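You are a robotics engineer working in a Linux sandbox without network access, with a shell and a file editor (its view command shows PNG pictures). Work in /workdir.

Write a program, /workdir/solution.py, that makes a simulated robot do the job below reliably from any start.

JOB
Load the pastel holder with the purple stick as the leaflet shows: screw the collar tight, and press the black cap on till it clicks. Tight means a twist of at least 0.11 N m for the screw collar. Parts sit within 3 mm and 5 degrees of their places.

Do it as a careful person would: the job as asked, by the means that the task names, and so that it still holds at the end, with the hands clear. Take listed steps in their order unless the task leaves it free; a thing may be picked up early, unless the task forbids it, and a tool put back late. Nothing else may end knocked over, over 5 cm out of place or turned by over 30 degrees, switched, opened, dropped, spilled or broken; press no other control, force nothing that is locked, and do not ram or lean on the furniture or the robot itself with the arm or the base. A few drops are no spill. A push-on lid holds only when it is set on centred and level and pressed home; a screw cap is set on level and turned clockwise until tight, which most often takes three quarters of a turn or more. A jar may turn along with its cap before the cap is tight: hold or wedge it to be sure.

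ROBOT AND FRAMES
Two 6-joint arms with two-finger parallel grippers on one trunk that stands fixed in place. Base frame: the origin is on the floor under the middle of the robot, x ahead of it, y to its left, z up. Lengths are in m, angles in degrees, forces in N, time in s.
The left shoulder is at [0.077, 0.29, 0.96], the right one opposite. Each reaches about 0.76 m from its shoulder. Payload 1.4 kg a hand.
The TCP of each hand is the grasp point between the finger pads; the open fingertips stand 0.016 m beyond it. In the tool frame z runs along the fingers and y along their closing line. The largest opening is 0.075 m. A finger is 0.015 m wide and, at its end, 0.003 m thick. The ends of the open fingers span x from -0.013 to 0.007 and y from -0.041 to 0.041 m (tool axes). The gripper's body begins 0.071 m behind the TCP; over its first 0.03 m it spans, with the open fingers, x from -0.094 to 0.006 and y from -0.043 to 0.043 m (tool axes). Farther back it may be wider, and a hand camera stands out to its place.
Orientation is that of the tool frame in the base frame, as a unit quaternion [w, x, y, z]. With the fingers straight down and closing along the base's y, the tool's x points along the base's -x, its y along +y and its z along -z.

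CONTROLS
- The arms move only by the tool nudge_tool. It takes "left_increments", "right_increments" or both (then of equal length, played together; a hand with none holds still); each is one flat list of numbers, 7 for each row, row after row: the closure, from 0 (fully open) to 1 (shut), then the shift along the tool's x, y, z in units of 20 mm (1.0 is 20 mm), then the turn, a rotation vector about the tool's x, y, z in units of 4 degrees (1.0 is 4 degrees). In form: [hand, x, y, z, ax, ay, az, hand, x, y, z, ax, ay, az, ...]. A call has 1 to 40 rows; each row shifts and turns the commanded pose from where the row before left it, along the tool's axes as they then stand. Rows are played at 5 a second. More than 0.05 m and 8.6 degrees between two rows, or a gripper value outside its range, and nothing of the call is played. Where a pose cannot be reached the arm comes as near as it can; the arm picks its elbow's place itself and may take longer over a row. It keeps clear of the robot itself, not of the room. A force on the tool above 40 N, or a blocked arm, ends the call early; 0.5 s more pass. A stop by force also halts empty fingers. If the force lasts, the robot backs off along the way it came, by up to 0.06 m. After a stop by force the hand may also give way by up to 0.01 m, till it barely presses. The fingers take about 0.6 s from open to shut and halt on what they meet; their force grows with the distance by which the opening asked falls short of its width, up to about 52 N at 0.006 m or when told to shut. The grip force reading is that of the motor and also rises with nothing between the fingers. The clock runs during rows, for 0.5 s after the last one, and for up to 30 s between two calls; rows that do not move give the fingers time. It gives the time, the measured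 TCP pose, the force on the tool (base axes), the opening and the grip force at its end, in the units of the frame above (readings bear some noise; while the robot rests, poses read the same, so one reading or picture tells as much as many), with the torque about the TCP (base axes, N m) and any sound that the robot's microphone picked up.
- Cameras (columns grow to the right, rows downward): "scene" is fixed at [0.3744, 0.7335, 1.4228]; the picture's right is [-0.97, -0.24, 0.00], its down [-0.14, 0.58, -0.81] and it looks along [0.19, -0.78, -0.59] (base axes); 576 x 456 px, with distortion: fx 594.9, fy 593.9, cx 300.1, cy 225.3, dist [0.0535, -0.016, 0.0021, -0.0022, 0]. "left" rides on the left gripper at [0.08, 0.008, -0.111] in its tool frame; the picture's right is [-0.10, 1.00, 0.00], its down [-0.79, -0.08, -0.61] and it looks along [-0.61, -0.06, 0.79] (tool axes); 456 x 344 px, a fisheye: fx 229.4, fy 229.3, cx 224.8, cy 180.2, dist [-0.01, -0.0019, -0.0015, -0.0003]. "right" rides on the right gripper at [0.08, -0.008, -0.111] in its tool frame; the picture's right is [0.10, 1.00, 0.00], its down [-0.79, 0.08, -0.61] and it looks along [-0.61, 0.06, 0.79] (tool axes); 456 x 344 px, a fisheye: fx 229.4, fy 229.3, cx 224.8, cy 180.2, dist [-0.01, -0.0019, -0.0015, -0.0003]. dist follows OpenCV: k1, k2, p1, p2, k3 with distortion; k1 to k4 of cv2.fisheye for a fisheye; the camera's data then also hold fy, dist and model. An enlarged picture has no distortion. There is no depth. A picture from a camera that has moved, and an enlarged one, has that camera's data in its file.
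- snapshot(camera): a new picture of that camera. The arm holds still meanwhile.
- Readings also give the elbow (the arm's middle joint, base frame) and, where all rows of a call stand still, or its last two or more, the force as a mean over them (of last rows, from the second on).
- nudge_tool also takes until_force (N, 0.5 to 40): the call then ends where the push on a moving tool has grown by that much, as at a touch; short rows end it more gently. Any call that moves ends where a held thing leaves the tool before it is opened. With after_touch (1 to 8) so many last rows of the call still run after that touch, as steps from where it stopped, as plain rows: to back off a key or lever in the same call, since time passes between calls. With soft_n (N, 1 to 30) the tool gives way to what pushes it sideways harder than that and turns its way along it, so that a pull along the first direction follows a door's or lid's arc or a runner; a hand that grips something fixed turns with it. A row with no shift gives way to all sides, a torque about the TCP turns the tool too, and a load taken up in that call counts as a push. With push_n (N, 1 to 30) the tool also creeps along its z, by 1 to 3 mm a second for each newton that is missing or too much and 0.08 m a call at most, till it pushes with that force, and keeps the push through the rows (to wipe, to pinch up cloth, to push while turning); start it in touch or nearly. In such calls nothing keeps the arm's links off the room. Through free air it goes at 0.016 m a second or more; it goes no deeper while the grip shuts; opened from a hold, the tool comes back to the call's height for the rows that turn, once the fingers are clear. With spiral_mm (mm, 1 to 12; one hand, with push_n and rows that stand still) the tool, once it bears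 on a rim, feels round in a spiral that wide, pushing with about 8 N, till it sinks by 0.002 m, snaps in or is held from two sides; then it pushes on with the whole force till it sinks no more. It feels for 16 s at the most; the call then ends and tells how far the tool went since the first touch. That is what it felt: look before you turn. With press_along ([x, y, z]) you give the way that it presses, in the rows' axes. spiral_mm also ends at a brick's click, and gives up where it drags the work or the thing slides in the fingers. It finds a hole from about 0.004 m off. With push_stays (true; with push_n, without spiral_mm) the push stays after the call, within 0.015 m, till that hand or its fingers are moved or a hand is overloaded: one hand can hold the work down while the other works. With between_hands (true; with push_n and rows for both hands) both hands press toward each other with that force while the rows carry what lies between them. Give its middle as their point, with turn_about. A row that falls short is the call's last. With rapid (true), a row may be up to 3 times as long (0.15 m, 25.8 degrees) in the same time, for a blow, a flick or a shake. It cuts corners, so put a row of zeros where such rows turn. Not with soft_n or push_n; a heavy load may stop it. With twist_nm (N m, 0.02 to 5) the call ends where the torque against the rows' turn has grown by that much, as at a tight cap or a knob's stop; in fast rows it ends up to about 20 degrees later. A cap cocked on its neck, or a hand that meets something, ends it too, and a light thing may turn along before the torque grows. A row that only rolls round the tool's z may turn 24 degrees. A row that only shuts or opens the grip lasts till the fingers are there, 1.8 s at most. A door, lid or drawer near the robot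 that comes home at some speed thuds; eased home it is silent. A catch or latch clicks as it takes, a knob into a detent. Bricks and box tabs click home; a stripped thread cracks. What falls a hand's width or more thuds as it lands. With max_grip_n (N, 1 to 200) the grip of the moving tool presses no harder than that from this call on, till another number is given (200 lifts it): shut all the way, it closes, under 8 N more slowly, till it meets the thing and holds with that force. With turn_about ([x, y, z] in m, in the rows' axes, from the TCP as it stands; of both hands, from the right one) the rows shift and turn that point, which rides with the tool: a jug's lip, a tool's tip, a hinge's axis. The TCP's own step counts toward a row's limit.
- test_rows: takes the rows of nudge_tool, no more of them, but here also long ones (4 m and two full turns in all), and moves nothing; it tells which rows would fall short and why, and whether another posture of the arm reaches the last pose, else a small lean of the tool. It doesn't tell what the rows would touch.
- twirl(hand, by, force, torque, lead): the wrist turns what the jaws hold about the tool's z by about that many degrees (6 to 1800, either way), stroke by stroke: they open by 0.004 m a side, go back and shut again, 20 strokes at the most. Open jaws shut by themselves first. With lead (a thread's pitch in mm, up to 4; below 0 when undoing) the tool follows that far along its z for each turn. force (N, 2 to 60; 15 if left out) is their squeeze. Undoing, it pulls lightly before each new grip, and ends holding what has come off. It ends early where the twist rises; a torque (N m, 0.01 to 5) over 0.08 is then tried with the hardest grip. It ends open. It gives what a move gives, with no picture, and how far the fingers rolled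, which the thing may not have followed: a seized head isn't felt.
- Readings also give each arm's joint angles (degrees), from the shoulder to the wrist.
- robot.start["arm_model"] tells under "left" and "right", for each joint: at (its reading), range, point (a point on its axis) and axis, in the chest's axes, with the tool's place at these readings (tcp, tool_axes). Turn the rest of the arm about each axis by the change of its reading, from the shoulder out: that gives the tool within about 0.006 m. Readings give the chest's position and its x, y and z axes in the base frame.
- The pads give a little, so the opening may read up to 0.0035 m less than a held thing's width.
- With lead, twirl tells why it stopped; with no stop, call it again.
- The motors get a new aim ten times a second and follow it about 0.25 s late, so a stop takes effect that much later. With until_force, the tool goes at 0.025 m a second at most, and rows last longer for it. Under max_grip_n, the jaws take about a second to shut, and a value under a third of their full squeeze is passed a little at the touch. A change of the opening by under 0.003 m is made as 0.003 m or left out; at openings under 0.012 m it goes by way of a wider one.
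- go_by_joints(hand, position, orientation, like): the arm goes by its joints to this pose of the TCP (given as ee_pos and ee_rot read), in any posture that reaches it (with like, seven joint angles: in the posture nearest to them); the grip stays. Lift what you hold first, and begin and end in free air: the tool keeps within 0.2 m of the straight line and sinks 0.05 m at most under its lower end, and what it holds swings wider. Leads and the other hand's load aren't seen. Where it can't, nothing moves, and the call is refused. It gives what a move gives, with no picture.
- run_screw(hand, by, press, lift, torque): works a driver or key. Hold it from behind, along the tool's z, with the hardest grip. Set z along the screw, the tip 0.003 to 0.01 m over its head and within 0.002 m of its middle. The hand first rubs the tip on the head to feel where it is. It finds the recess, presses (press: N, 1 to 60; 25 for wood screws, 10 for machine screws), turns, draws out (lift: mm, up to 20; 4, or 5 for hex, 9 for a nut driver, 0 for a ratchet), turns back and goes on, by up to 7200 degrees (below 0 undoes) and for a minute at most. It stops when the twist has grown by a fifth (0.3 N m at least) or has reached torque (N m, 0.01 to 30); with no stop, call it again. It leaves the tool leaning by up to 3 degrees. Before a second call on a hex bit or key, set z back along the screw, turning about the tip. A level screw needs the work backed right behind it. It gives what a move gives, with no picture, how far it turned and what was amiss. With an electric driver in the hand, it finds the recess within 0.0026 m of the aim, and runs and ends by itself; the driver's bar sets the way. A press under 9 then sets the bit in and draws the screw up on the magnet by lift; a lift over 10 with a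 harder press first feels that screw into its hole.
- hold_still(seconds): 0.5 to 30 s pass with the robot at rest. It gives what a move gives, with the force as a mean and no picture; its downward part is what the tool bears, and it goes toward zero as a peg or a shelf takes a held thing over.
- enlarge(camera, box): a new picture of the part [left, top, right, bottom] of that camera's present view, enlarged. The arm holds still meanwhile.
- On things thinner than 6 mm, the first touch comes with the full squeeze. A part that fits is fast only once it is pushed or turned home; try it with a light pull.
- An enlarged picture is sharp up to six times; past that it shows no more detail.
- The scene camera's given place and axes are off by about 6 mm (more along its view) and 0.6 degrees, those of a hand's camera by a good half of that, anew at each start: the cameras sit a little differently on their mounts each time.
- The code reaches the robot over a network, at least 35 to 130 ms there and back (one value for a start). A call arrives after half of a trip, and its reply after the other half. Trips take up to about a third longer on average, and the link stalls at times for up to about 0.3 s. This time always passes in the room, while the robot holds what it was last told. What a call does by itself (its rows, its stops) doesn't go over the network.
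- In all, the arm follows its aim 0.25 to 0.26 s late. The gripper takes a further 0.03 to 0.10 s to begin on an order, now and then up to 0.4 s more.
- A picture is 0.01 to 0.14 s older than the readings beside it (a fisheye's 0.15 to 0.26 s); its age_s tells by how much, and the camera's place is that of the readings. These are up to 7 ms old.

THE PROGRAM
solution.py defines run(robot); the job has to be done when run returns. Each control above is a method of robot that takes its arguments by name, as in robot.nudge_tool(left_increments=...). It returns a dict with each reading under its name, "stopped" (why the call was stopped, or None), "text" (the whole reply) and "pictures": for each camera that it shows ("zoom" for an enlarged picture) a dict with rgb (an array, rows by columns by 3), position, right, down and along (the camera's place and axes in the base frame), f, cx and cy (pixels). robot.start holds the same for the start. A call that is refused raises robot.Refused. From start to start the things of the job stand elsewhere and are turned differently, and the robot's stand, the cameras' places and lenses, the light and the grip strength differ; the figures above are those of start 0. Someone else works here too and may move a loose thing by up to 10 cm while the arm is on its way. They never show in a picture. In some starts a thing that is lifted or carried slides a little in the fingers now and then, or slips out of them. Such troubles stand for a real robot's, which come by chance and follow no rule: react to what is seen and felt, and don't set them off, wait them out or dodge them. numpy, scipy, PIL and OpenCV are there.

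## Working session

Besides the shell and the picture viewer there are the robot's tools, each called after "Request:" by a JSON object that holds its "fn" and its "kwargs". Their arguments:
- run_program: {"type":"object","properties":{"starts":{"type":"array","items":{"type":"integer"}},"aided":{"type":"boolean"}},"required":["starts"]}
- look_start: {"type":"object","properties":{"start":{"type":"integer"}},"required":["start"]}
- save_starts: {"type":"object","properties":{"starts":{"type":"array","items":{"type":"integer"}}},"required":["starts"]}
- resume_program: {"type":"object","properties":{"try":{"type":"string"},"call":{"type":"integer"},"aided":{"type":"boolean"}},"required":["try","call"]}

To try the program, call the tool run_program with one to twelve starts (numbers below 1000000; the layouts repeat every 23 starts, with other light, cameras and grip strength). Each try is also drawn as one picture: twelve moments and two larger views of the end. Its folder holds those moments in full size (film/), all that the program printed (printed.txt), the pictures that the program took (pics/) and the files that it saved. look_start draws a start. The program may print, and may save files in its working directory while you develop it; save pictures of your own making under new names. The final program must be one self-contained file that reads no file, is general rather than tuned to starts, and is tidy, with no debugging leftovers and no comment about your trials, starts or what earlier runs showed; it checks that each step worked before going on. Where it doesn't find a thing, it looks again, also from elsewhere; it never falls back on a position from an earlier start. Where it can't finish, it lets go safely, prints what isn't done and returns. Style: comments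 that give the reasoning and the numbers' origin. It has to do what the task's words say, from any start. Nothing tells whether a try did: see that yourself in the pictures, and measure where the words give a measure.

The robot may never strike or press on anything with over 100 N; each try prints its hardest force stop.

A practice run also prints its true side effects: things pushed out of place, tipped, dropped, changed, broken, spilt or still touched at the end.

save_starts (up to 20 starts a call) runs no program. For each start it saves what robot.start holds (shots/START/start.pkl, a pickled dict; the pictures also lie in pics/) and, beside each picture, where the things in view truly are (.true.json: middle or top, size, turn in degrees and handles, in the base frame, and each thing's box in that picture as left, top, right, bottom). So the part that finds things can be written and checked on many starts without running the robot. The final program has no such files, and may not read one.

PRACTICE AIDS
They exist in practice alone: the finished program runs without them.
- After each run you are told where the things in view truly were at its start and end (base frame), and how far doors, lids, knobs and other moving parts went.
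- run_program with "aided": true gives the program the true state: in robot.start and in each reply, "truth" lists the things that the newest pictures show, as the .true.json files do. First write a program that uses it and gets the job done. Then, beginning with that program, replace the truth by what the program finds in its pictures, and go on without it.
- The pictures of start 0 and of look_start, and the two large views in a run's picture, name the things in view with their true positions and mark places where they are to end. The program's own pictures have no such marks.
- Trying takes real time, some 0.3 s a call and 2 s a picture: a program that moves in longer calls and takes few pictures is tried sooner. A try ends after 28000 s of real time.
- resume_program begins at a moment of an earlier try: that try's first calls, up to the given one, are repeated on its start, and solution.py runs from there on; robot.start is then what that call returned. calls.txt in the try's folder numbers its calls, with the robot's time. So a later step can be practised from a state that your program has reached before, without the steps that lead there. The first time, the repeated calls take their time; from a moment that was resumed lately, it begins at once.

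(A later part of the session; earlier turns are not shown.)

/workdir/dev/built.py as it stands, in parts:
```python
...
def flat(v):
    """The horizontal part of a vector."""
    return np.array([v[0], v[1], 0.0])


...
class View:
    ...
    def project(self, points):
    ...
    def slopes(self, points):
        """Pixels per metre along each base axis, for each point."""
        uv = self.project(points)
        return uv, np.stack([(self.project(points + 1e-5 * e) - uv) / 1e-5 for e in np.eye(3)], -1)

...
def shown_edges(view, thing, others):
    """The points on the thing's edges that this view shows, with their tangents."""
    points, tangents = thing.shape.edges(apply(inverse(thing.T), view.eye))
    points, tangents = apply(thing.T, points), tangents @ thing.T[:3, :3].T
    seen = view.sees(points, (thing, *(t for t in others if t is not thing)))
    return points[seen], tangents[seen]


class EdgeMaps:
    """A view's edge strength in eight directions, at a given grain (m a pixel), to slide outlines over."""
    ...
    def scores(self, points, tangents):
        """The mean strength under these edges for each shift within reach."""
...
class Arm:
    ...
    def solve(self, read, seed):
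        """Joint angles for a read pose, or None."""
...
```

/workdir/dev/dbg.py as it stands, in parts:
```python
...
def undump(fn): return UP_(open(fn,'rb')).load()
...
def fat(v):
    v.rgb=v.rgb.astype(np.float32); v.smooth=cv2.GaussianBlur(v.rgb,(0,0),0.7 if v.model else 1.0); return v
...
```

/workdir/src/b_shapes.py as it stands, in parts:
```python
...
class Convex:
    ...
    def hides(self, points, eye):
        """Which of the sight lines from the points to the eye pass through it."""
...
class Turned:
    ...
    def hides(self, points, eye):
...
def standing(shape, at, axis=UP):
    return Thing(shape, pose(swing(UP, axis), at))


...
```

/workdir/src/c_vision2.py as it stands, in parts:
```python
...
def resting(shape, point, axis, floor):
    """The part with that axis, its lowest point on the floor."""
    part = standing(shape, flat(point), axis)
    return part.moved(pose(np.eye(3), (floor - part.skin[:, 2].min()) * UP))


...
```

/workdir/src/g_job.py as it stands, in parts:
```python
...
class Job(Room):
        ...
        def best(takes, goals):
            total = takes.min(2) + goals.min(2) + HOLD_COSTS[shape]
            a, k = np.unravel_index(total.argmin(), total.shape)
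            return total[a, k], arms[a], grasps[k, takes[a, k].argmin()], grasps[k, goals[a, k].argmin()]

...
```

```bash
cd /workdir && cat src/c_vision.py
```

```text
# ---------------------------------------------------------------- pictures

class View:
    """One picture, with the best knowledge of where its camera was."""

    def __init__(self, picture):
        self.rgb = np.array(picture['rgb'], np.float32)
        u, _, v = np.linalg.svd(np.array([picture['right'], picture['down'], picture['along']], float).T)
        self.given = pose(u @ v, picture['position'])
        self.T = self.given.copy()
        self.cov = spread(1 * MM, 0.2 * DEG)
        self.focal = np.array([picture['f'], picture.get('fy', picture['f'])], float)
        self.centre = np.array([picture['cx'], picture['cy']], float) - 0.5  # pixels' middles are at halves
        self.model, self.dist = picture.get('model'), picture.get('dist')
        self.size = np.array(self.rgb.shape[1::-1])
        self.smooth = cv2.GaussianBlur(self.rgb, (0, 0), 0.7 if self.model else 1.0)
        self.screens = []

    @property
    def eye(self):
        return self.T[:3, 3]

    def tint(self, gains):
        self.rgb, self.smooth = self.rgb * gains, self.smooth * gains

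    def project(self, points):
        X = (np.asarray(points, float) - self.eye) @ self.T[:3, :3]
        k = self.dist
        if self.model == 'fisheye':
            r = np.hypot(X[..., 0], X[..., 1]) + 1e-12
            t = np.arctan2(r, X[..., 2])
            n = X[..., :2] * (t * np.polyval([k[3], k[2], k[1], k[0], 1], t * t) / r)[..., None]
        else:
            n = X[..., :2] / np.maximum(X[..., 2:], 1e-3)
            if self.model:
                x, y = n[..., 0], n[..., 1]
                r2 = np.minimum(x * x + y * y, 1.0)
                gain = np.polyval([k[4], k[1], k[0], 1], r2)
                n = np.stack([x * gain + 2 * k[2] * x * y + k[3] * (r2 + 2 * x * x),
                              y * gain + k[2] * (r2 + 2 * y * y) + 2 * k[3] * x * y], -1)
        return n * self.focal + self.centre

    def slopes(self, points):
        """Pixels per metre along each base axis, for each point."""
        uv = self.project(points)
        return uv, np.stack([(self.project(points + 1e-5 * e) - uv) / 1e-5 for e in np.eye(3)], -1)

    def inside(self, uv, margin=2):
        return ((uv > margin) & (uv < self.size - 1 - margin)).all(-1)

    def sees(self, points, others=()):
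        seen = self.inside(self.project(points))
        for thing in (*self.screens, *others):
            seen &= ~thing.hides(points, self.eye)
        return seen

    def sample(self, uv, image=None):
        uv = np.asarray(uv, np.float32)
        return cv2.remap(self.smooth if image is None else image, uv[..., 0], uv[..., 1],
                         cv2.INTER_LINEAR, borderMode=cv2.BORDER_REPLICATE)


def chroma(rgb):
    """The logarithms of red and of blue over green; they stay the same in a shadow."""
    return np.log((rgb[..., ::2] + 8) / (rgb[..., 1:2] + 8))


# In a picture without a colour cast. Grey lies at 0.35 on the way from mat to wood, and 0.16 beside it.
MAT = np.array([-0.17, -0.10])
MAT_TO_WOOD = np.array([0.30, -0.13])


def woodiness(rgb):
    """0 for the mat's colour, 1 for the wood's."""
    return (chroma(rgb) - MAT) @ MAT_TO_WOOD / (MAT_TO_WOOD @ MAT_TO_WOOD)


def blueness(rgb):
    """0 for mat, wood and their blends; more for grey, and far more for purple."""
    return (chroma(rgb) - MAT) @ unit(MAT_TO_WOOD[::-1] * [-1, 1])


def grid(xs, ys, z):
    return np.stack(np.meshgrid(xs, ys, [z], indexing='ij'), -1)[:, :, 0]


def white_balance(view):
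    """Gains that give the mat, the greenest wide thing on the table, its usual colour; None if too little shows."""
    points = grid(np.arange(0.25, 0.75, 0.01), np.arange(-0.4, 0.4, 0.01), TABLE_Z).reshape(-1, 3)
    colours = view.sample(view.project(points)[None])[0][view.sees(points)]
    hues = chroma(colours[colours[:, 1] > 70])
    if len(hues) < 300:
        return None
    red, blue = np.exp(MAT - np.median(hues[hues[:, 0] < np.quantile(hues[:, 0], 0.1) + 0.09], 0))
    return np.array([red, 1, blue], np.float32)


def any_step(inner, outer):
    """Strength of any change of colour, as a share of the brightness there."""
    return np.linalg.norm(inner - outer, axis=-1) / (np.linalg.norm(inner + outer, axis=-1) / 2 + 60)


def wood_step(inner, outer):
    """Strength of a change from the board (more red than green) to the mat (more green than red)."""
    return ((inner[..., 0] - inner[..., 1]) - (outer[..., 0] - outer[..., 1])) / 60


def dark_step(inner, outer):
    """Strength of a change from a black finger to anything brighter."""
    return (outer - inner).sum(-1) / 400 * (inner.sum(-1) < 330)


def directions(along):
    """Which of eight directions each edge point has, and weights that keep long walls from outvoting a short end."""
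    kinds = np.round(np.arctan2(along[:, 0], -along[:, 1]) / (np.pi / 8)).astype(int) % 8
    weights = (np.bincount(kinds)[kinds] + 5.0) ** -0.5
    return kinds, weights / weights.mean()


class Outline:
    """Model edges in one view, each with the picture's edge strength across it."""

    def __init__(self, view, points, tangents, reach, step=any_step, outward=None):
        self.view, self.points = view, points
        uv, slopes = view.slopes(points)
        along = unit(np.einsum('nij,nj->ni', slopes, tangents))
        across = along[:, ::-1] * [1, -1]
        if outward is not None:
            across *= np.sign(np.einsum('ni,nij,nj->n', across, slopes, outward))[:, None]
        self.balance = directions(along)[1]
        self.pull = np.einsum('ni,nij->nj', across, slopes)
        self.offsets = np.arange(-np.ceil(reach), np.ceil(reach) + 0.1, 0.5)
        wide = np.arange(self.offsets[0] - 3, self.offsets[-1] + 3.1, 0.5)
        line = uv[:, None] + wide[:, None] * across[:, None]
        colour = sum(view.sample(line + s * along[:, None]) for s in (-1.5, 0, 1.5)) / 3
        self.strength = np.maximum(step(colour[:, 4:-8], colour[:, 8:-4]), 0) * view.inside(line[:, 6:-6])
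        if step is wood_step:
            inner, outer = colour[:, :-12], colour[:, 12:]
            self.strength *= (woodiness(inner) > 0.5) & (woodiness(outer) < 0.33) & (outer.sum(-1) > 90)
        g = self.strength
        self.peaks = np.zeros(g.shape, bool)
        self.peaks[:, 1:-1] = (g[:, 1:-1] > g[:, :-2]) & (g[:, 1:-1] >= g[:, 2:]) & (g[:, 1:-1] > 0.025)

    def match(self, expected, sigma):
        """For each point the likeliest edge near its expected offset: (offset, weight)."""
        merit = self.peaks * np.minimum(self.strength / 0.12, 1) ** 0.7 * (1 + np.minimum(self.strength, 1))
        merit = merit / (1 + ((self.offsets - expected[:, None]) / sigma) ** 2) ** 2
        rows, best = np.arange(len(merit)), np.clip(merit.argmax(1), 1, merit.shape[1] - 2)
        a, b, c = (self.strength[rows, best + k] for k in (-1, 0, 1))
        fine = np.clip(0.5 * (a - c) / np.minimum(a - 2 * b + c, -1e-9), -0.5, 0.5)
        return self.offsets[best] + 0.5 * fine, np.minimum(merit[rows, best], 1)

    def rates(self, about):
        """Pixels across each edge per unit of a twist about that point."""
        return np.hstack([self.pull, np.cross(self.points - about, self.pull)])


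def solve_edges(outlines, rates, residual0, prior_info, sigmas, noise=0.7):
    """The step x that lays the outlines on the pictures' edges; rates give pixels per unit of x.

    Returns the step, the information that the edges gave and each outline's share of matches.
    """
    x = np.zeros(len(residual0))
    for sigma in sigmas:
        info, pull, shares = np.zeros_like(prior_info), np.zeros(len(x)), []
        for outline, J in zip(outlines, rates):
            offset, weight = outline.match(J @ x, sigma)
            scale = weight / max(noise, sigma / 2) ** 2
            info += J.T @ (J * scale[:, None])
            pull += J.T @ (scale * offset)
            shares.append(weight)
        x = np.linalg.solve(info + prior_info, pull - prior_info @ residual0)
    return x, info, shares


def board_edges(board, eye):
    """The board's outline against the mat: the foot of the sides that face the eye, else the top."""
    points, outward = [], []
    local_eye = apply(inverse(board), eye)
    for out in ([1, 0, 0], [-1, 0, 0], [0, 1, 0], [0, -1, 0]):
        out = np.array(out, float)
        middle, run = out * np.r_[BOARD_HALF, 0], np.abs(np.cross(out, UP)) * np.r_[BOARD_HALF, 0]
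        if (local_eye - middle) @ out > 0:
            middle[2] = TABLE_Z - BOARD_Z
        count = int(norm(run) / (4 * MM))
        points.append(middle + np.linspace(-0.97, 0.97, count)[:, None] * run)
        outward.append(np.tile(out, (count, 1)))
    outward = np.vstack(outward) @ board[:3, :3].T
    return apply(board, np.vstack(points)), np.cross(outward, UP), outward


def finger_edges(T, opening):
    """The fingers' outlines as their own camera sees them (mm, measured from its pictures)."""
    lines = [((7, 1.9, 12), (7, 5.4, -8), (0, 1, 0), 14), ((7, 6.7, -14), (7, 17.7, -40), (0, 1, 0), 14),
             ((7, 0.3, 13.2), (7, 1.3, 13.2), (0, 0, 1), 4), ((-11.5, 0, 11), (-33.2, 0, -20), (0, -1, 0), 14)]
    points, tangents, outward = [], [], []
    for side in (1, -1):
        for a, b, out, count in lines:
            a, b = (np.array([p[0] * MM, side * (p[1] * MM + opening / 2), p[2] * MM]) for p in (a, b))
            points.append(np.linspace(a, b, count))
            tangents.append(np.tile(unit(b - a), (count, 1)))
            outward.append(np.tile(np.multiply(out, [1, side, 1]), (count, 1)))
    return apply(T, np.vstack(points)), np.vstack(tangents) @ T[:3, :3].T, np.vstack(outward) @ T[:3, :3].T


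def locate_camera(view, edges, step, reaches, things=(), screened=True):
    """Corrects view.T so that the known edges fit. Returns the information, the points met and those shown."""
    prior, prior_info = view.T.copy(), np.linalg.inv(view.cov)
    for reach in reaches:
        points, tangents, outward = edges(view.eye)
        seen = view.sees(points, things) if screened else view.inside(view.project(points))
        if seen.sum() < 10:
            return np.zeros((6, 6)), 0, 0
        outline = Outline(view, points[seen], tangents[seen], reach, step, outward[seen])
        x, info, weights = solve_edges([outline], [-outline.rates(view.eye)], twist_between(prior, view.T),
                                       prior_info, np.geomspace(reach, max(reach / 4, 1), 5))
        view.T = twisted(view.T, x)
    return info, int((weights[0] > 0.3).sum()), int(seen.sum())


def shown_edges(view, thing, others):
    """The points on the thing's edges that this view shows, with their tangents."""
    points, tangents = thing.shape.edges(apply(inverse(thing.T), view.eye))
    points, tangents = apply(thing.T, points), tangents @ thing.T[:3, :3].T
    seen = view.sees(points, (thing, *(t for t in others if t is not thing)))
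    return points[seen], tangents[seen]


class EdgeMaps:
    """A view's edge strength in eight directions, at a given grain (m a pixel), to slide outlines over."""

    def __init__(self, view, point, reach, grain=0.4 * MM):
        self.view = view
        self.scale = min(norm(point - view.eye) / view.focal[0] / grain, 1.0)
        self.reach = int(reach / norm(point - view.eye) * view.focal[0] * self.scale) + 1
        small = cv2.GaussianBlur(cv2.resize(view.rgb, None, fx=self.scale, fy=self.scale,
                                            interpolation=cv2.INTER_AREA), (0, 0), 0.7)
        gx, gy = (cv2.Sobel(small, -1, *d) / 4 / (np.linalg.norm(small, axis=2, keepdims=True) + 60)
                  for d in ((1, 0), (0, 1)))
        g = [np.linalg.norm(np.cos(a) * gx + np.sin(a) * gy, axis=2) for a in np.arange(8) * np.pi / 8]
        self.maps = []
        for k in range(8):
            edge = np.maximum(g[k] - g[k - 4] - 0.01, 0).astype(np.float32)
            edge = cv2.GaussianBlur(edge / (edge + 0.06), (0, 0), 0.8)
            self.maps.append(np.pad(edge - cv2.blur(edge, (15, 15)), self.reach + 1))

    def scores(self, points, tangents):
        """The mean strength under these edges for each shift within reach."""
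        uv, slopes = self.view.slopes(points)
        kinds, weights = directions(np.einsum('nij,nj->ni', slopes, tangents))
        side = 2 * self.reach + 1
        total = np.zeros((side, side), np.float32)
        for (u, v), k, weight in zip(np.floor((uv + 0.5) * self.scale).astype(int), kinds, weights):
            total += weight * self.maps[k][v + 1:v + 1 + side, u + 1:u + 1 + side]
        return total / max(len(points), 30)

    def best(self, points, tangents):
        """The best score and its shift in the view's pixels; of like scores the nearer wins."""
        steps = np.arange(-self.reach, self.reach + 1)
        scores = self.scores(points, tangents) * (1 - 0.2 * (steps ** 2 + steps[:, None] ** 2) / self.reach ** 2)
        v, u = np.unravel_index(scores.argmax(), scores.shape)
        return float(scores[v, u]), steps[[u, v]] / self.scale


def place(movers, poses):
    for mover, T in zip(movers, poses):
        mover.T = T


def fit_things(views, things, cov, reach, expected=None):
    """Moves the things (and, within their covariance, the cameras) till their edges fit in all views.

    cov is that of all the things' twists from the expected poses (of things and cameras; their
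    present ones if left out). The things are first slid as a whole within reach (m).
    Returns for each thing its share of matched edge points.
    """
    movers = [*things, *views]
    expected = expected or [m.T for m in movers]
    prior_info = np.linalg.inv(block_diag(cov, *[v.cov for v in views]))

    def sightings():
        for j, view in enumerate(views):
            for i, thing in enumerate(things):
                points, tangents = shown_edges(view, thing, things)
                if len(points) >= 12:
                    yield i, j, points, tangents

    def spread_out(i, j, rates):
        J = np.zeros((len(rates(views[j].eye)), len(movers), 6))
        J[:, i], J[:, len(things) + j] = rates(things[i].at), -rates(views[j].eye)
        return J.reshape(len(J), -1)

    def take(step):
        for m, twist in zip(movers, step.reshape(-1, 6)):
            m.T = twisted(m.T, twist)

    def refine(near):
        seen = list(sightings())
        outlines, rates, owners = [], [], [i for i, *_ in seen]
        for k, (i, j, points, tangents) in enumerate(seen):
            pixels = max(near * views[j].focal[0] / norm(things[i].at - views[j].eye), 2.0)
            outlines.append(Outline(views[j], points, tangents, pixels))
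            # Blur and light change a thing's apparent size by about 1 %, which must not be taken for depth.
            swell = 0.01 * (outlines[-1].pull * (points - points.mean(0))).sum(1)
            rates.append(np.hstack([spread_out(i, j, outlines[-1].rates), np.outer(swell, np.eye(len(seen))[k])]))
        wide = max((outline.offsets[-1] for outline in outlines), default=2.0)
        residual = np.concatenate([*(twist_between(p, m.T) for p, m in zip(expected, movers)), np.zeros(len(seen))])
        step, _, weights = solve_edges(outlines, rates, residual, block_diag(prior_info, np.eye(len(seen))),
                                       np.geomspace(wide / 1.5, max(wide / 4, 1.2), 5), noise=1.5)
        take(step[:len(prior_info)])
        weights = [w * outline.balance for w, outline in zip(weights, outlines)]
        return np.array([np.concatenate([[0.0]] + [w for w, i in zip(weights, owners) if i == k]).mean()
                         for k in range(len(things))])

    if reach:
        info, pull = prior_info.copy(), np.zeros(len(prior_info))
        for j, view in enumerate(views):
            points, tangents = map(np.vstack, zip(*[shown_edges(view, thing, things) for thing in things]))
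            if len(points) >= 12:
                maps = EdgeMaps(view, things[0].at, reach)
                score, shift = maps.best(points, tangents)
                middle, slopes = points.mean(0), view.slopes(points.mean(0))[1]
                J = spread_out(0, j, lambda about: np.hstack([slopes, np.cross(middle - about, slopes)]))
                weight = (maps.scale * score / 0.3) ** 2
                info, pull = info + weight * J.T @ J, pull + weight * J.T @ shift
        take(np.linalg.solve(info, pull))
    # A wide search finds a thing that is tilted, but can draw a rim to a stronger edge beside it.
    start, fits = [m.T for m in movers], []
    for nears in ((0.7, 0.5, 0.4), (1.5, 1.0, 0.7, 0.5, 0.4)):
        place(movers, start)
        for near in nears:
            shares = refine(near * MM)
        fits.append((shares, [m.T for m in movers]))
    shares, poses = max(fits, key=lambda fit: fit[0].sum())
    place(movers, poses)
    return shares


def slide(maps, part, cov, others):
    """The part shifted, within three standard deviations, to where all views together show its edges best."""
    variances, axes = np.linalg.eigh(cov[:3, :3])
    sds = np.sqrt(variances)
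    steps = np.stack(np.meshgrid(*[np.arange(-3, 3, 0.5 * MM / sd) for sd in sds]), -1).reshape(-1, 3)
    steps = steps[(steps ** 2).sum(1) < 9]
    shifts, total = steps * sds @ axes.T, np.zeros(len(steps))
    for edge_maps in maps:
        points, tangents = shown_edges(edge_maps.view, part, others)
        if len(points) >= 12:
            pixels = shifts @ edge_maps.view.slopes(points.mean(0))[1].T * edge_maps.scale
            u, v = np.clip(np.round(pixels).astype(int) + edge_maps.reach, 0, 2 * edge_maps.reach).T
            total += edge_maps.scores(points, tangents)[v, u] * np.sqrt(len(points))
    return part.moved(pose(np.eye(3), shifts[np.argmax(total * (1 - 0.015 * (steps ** 2).sum(1)))]))


def fit_on_stack(views, stack, guesses, riding):
    """Fits the holder's parts, then one more part near them. Returns its share of matched edge points, and it.

    The guesses (part, covariance) are tried till one fits well; if riding, they move along with the barrel.
    """
    # The parts stray together with the barrel's foot, and each a little within its play.
    foot = stack[0].end(-1)
    ride = np.vstack([np.block([[np.eye(3), np.cross(np.eye(3), t.at - foot).T], [np.zeros((3, 3)), np.eye(3)]])
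                      for t in stack])
    play = [spread(0.3 * MM, (1.5 if t.shape is STICK else 0.5) * DEG) for t in stack]
    stack_cov = ride @ spread(3 * MM, 1.0 * DEG) @ ride.T + block_diag(*play)
    movers = [*stack, *views]
    expected = [m.T for m in movers]
    for view in views:
        view.screens.append(guesses[0][0])
    fit_things(views, stack, stack_cov, 0.01)
    for view in views:
        view.screens.pop()
    maps = [EdgeMaps(view, guesses[0][0].at, 0.016) for view in views]
    start, best = [m.T for m in movers], (-1, None, None)
    for guess, cov in guesses:
        place(movers, start)
        if riding:
            guess = guess.moved(start[0] @ inverse(expected[0]))
        part = slide(maps, guess, cov, stack)
        share = fit_things(views, [part, *stack], block_diag(cov, stack_cov), 0, [guess.T, *expected])[0]
        if share > best[0] + 0.06:  # the likelier guess comes first, and wins a close match
            best = share, part, [m.T for m in movers]
        if share > 0.7:
            break
    place(movers, best[2])
    return best[:2]
```

```bash
cd /workdir/dev && cat > t83.py <<'EOF'
from dbg import *
import sys
f=sys.argv[1]
views,shapes,point,reach,floors,others,truth=undump(f); views=[fat(v) for v in views]
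print('point',point*1e3,'floors',floors,[s.name for s in shapes])
b=np.array(truth['loading board']['centre']); off=flat(others[0].at-b)
for k,v in truth.items(): print(k,np.round(np.array(v['centre'])*1e3,1),v.get('tilt'))
for o in others: print(o.shape.name,np.round(o.at*1e3,1),np.round(o.axis,2))
ball = point + 0.04 * (np.array(list(np.ndindex(5, 5, 3))) / [2, 2, 4] - [1, 1, 0])
for view in views:
    view.screens = [s for s in (*view.screens, *others) if s.hides(ball, view.eye).any()]
    print('screens',[s.shape.name for s in view.screens], view.eye*1e3, np.sqrt(np.diag(view.cov))*1e3)
maps = [EdgeMaps(view, point, reach, 0.9 * MM) for view in views]
G=[]
for shape in shapes:
    for tipped, axis in ATTITUDES:
        if len(floors) > 1 or not tipped:
            part = resting(shape, point, axis, np.mean(floors))
            score, info, pull = 0.0, np.diag([1e-3, 1e-3, 0.05]) / MM ** 2, np.zeros(3)
            d=[]
            for view, edge_maps in zip(views, maps):
                points, tangents = shown_edges(view, part, ())
                if len(points) >= 12:
                    strength, shift = edge_maps.best(points, tangents)
                    J = view.slopes(points.mean(0))[1] * edge_maps.scale
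                    score += (strength - 0.06) * len(points)
                    info, pull = info + J.T @ J, pull + J.T @ shift * edge_maps.scale
                    d.append((len(points),round(strength,3),np.round(shift)))
            G.append((score * (1 - 0.05 * tipped), shape.name, np.round((part.at + np.linalg.solve(info, pull))*1e3,1), np.round(axis,2),d))
for g in sorted(G,key=lambda g:-g[0])[:10]: print(g)
print('upright',G[0]); print(G[1])
EOF
python3 t83.py ../runs/041_start77/rec009.pkl
```

```text
point [ 453. -110.  760.] floors [0.748, 0.74] ['collet']
collet [ 450. -106.  762.] 0
purple pastel stick [468. 147. 775.] 0
screw collar [439. -37. 763.] 0
holder cap [ 512. -121.  762.] 90
orange pastel stick [537.  75. 775.] 0
teal pastel stick [537. 175. 775.] 0
holder barrel [567.   0. 800.] 0
loading board [537.   0. 760.] 0
holder leaflet [789.  -6. 873.] 0
chunky pastel [ 617. -298.  426.] 0
orange duster [ 699. -539.  755.] NoneTraceback (most recent call last):
  File "/workdir/dev/t83.py", line 8, in <module>
    for o in others: print(o.shape.name,np.round(o.at*1e3,1),np.round(o.axis,2))
                           ^^^^^^^^^^^^
AttributeError: 'Convex' object has no attribute 'name'
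```

```bash
cd /workdir/dev && sed -i 's/o.shape.name/getattr(o.shape,"name","-")/; s/s.shape.name for s in view.screens/getattr(s.shape,"name","-") for s in view.screens/' t83.py && python3 t83.py ../runs/041_start77/rec009.pkl | tail -32
```

```text
orange pastel stick [537.  75. 775.] 0
teal pastel stick [537. 175. 775.] 0
holder barrel [567.   0. 800.] 0
loading board [537.   0. 760.] 0
holder leaflet [789.  -6. 873.] 0
chunky pastel [ 617. -298.  426.] 0
orange duster [ 699. -539.  755.] None
- [540.   1. 748.] [0. 0. 1.]
- [540.   1. 748.] [0. 0. 1.]
- [540.   1. 748.] [0. 0. 1.]
purple stick [540.   76.  775.5] [0. 0. 1.]
purple stick [540.  176.  775.5] [0. 0. 1.]
- [699. -11. 740.] [0. 0. 1.]
- [0. 0. 0.] [0. 0. 1.]
purple stick [470.4 148.9 775.5] [-0.  0.  1.]
cap [ 513.  -122.9  761.7] [ 0.9 -0.5  0. ]
collar [441.  -35.5 763.5] [-0. -0.  1.]
barrel [570.    1.  800.5] [0. 0. 1.]
screens [] [313.6 -87.2 916.5] [0.3 0.4 0.4 1.1 1.3 1.1]
screens [] [ 381.2 -230.2  916.6] [0.3 0.3 0.4 1.1 1.3 1.1]
(79.52062098623719, 'collet', array([ 454.9, -109.9,  775.6]), array([0., 0., 1.]), [(176, 0.274, array([ 9., 84.])), (174, 0.301, array([11., 20.]))])
(62.17522895405651, 'collet', array([ 455.5, -109.7,  775.7]), array([-0., -0., -1.]), [(144, 0.274, array([ 9., 84.])), (145, 0.276, array([ 8., 23.]))])
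(49.7265576897075, 'collet', array([ 448.9, -112.2,  774.4]), array([-1. ,  0. , -0.2]), [(177, 0.203, array([ 9., 87.])), (170, 0.22, array([ 42., -14.]))])
(47.53858040180005, 'collet', array([ 457.4, -108.2,  773.2]), array([-0.2, -0.2,  0.9]), [(172, 0.247, array([20., 87.])), (171, 0.165, array([11.,  8.]))])
(41.46594338107947, 'collet', array([ 457.1, -108. ,  772.6]), array([ 0.2,  0.2, -0.9]), [(144, 0.239, array([20., 82.])), (144, 0.184, array([11.,  8.]))])
(40.626712278734075, 'collet', array([ 456.8, -107.3,  771.2]), array([-0. , -0.3,  0.9]), [(182, 0.234, array([23., 79.])), (172, 0.124, array([14.,  6.]))])
(39.37961537432633, 'collet', array([ 454. , -112.4,  775.2]), array([0.2, 0.2, 0.9]), [(177, 0.148, array([ 3., 82.])), (175, 0.207, array([14.,  0.]))])
(38.97189531127562, 'collet', array([ 460. , -109.3,  775.9]), array([-0.3,  0. ,  0.9]), [(172, 0.22, array([12., 90.])), (172, 0.139, array([-6., 25.]))])
(37.89346950591966, 'collet', array([ 455.8, -107.1,  772.7]), array([ 0. ,  0.3, -0.9]), [(145, 0.26, array([23., 79.])), (144, 0.136, array([17.,  8.]))])
(35.88453062114213, 'collet', array([ 455.3, -113.7,  774.6]), array([0. , 0.3, 0.9]), [(176, 0.154, array([-3., 79.])), (176, 0.18, array([6., 0.]))])
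upright (79.52062098623719, 'collet', array([ 454.9, -109.9,  775.6]), array([0., 0., 1.]), [(176, 0.274, array([ 9., 84.])), (174, 0.301, array([11., 20.]))])
(62.17522895405651, 'collet', array([ 455.5, -109.7,  775.7]), array([-0., -0., -1.]), [(144, 0.274, array([ 9., 84.])), (145, 0.276, array([ 8., 23.]))])
```

```bash
cd /workdir/dev && cat >> t83.py <<'EOF'
part = resting(shapes[0], point, UP, np.mean(floors))
ims=[]
for view, m in zip(views, maps):
    p,t=shown_edges(view, part, ())
    S=m.scores(p,t)
    pk=np.argwhere((S==cv2.dilate(S,np.ones((5,5))))&(S>.15))
    print(view.size,m.scale,m.reach,sorted([(round(float(S[i,k]),3),np.round((np.array([k,i])-m.reach)/m.scale)) for i,k in pk],key=lambda a:-a[0])[:6])
    im=np.clip(view.rgb,0,255).astype(np.uint8).copy()
    tr=standing(shapes[0],np.array(truth[NAMES[shapes[0]]]['centre'])+off)
    for u,v in view.project(shown_edges(view,tr,())[0]): cv2.circle(im,(int(u),int(v)),1,(255,0,0),-1)
    print('true shift',view.project(tr.at)-view.project(part.at))
    ims.append(cv2.resize(im,(600,600))); ims.append(cv2.cvtColor(cv2.resize(np.clip(S*800,0,255).astype(np.uint8),(600,600)),cv2.COLOR_GRAY2RGB))
cv2.imwrite('out/m.png',np.vstack([np.hstack(ims[:2]),np.hstack(ims[2:])])[...,::-1])
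EOF
python3 t83.py ../runs/041_start77/rec009.pkl | tail -4
```

```text
[456 456] 0.3435557160149205 32 [(0.328, array([ 9., 84.])), (0.255, array([12.,  9.]))]
true shift [16.6  9.8]
[456 456] 0.35406492384349164 32 [(0.304, array([11., 20.]))]
true shift [ 6.6 22.4]
```

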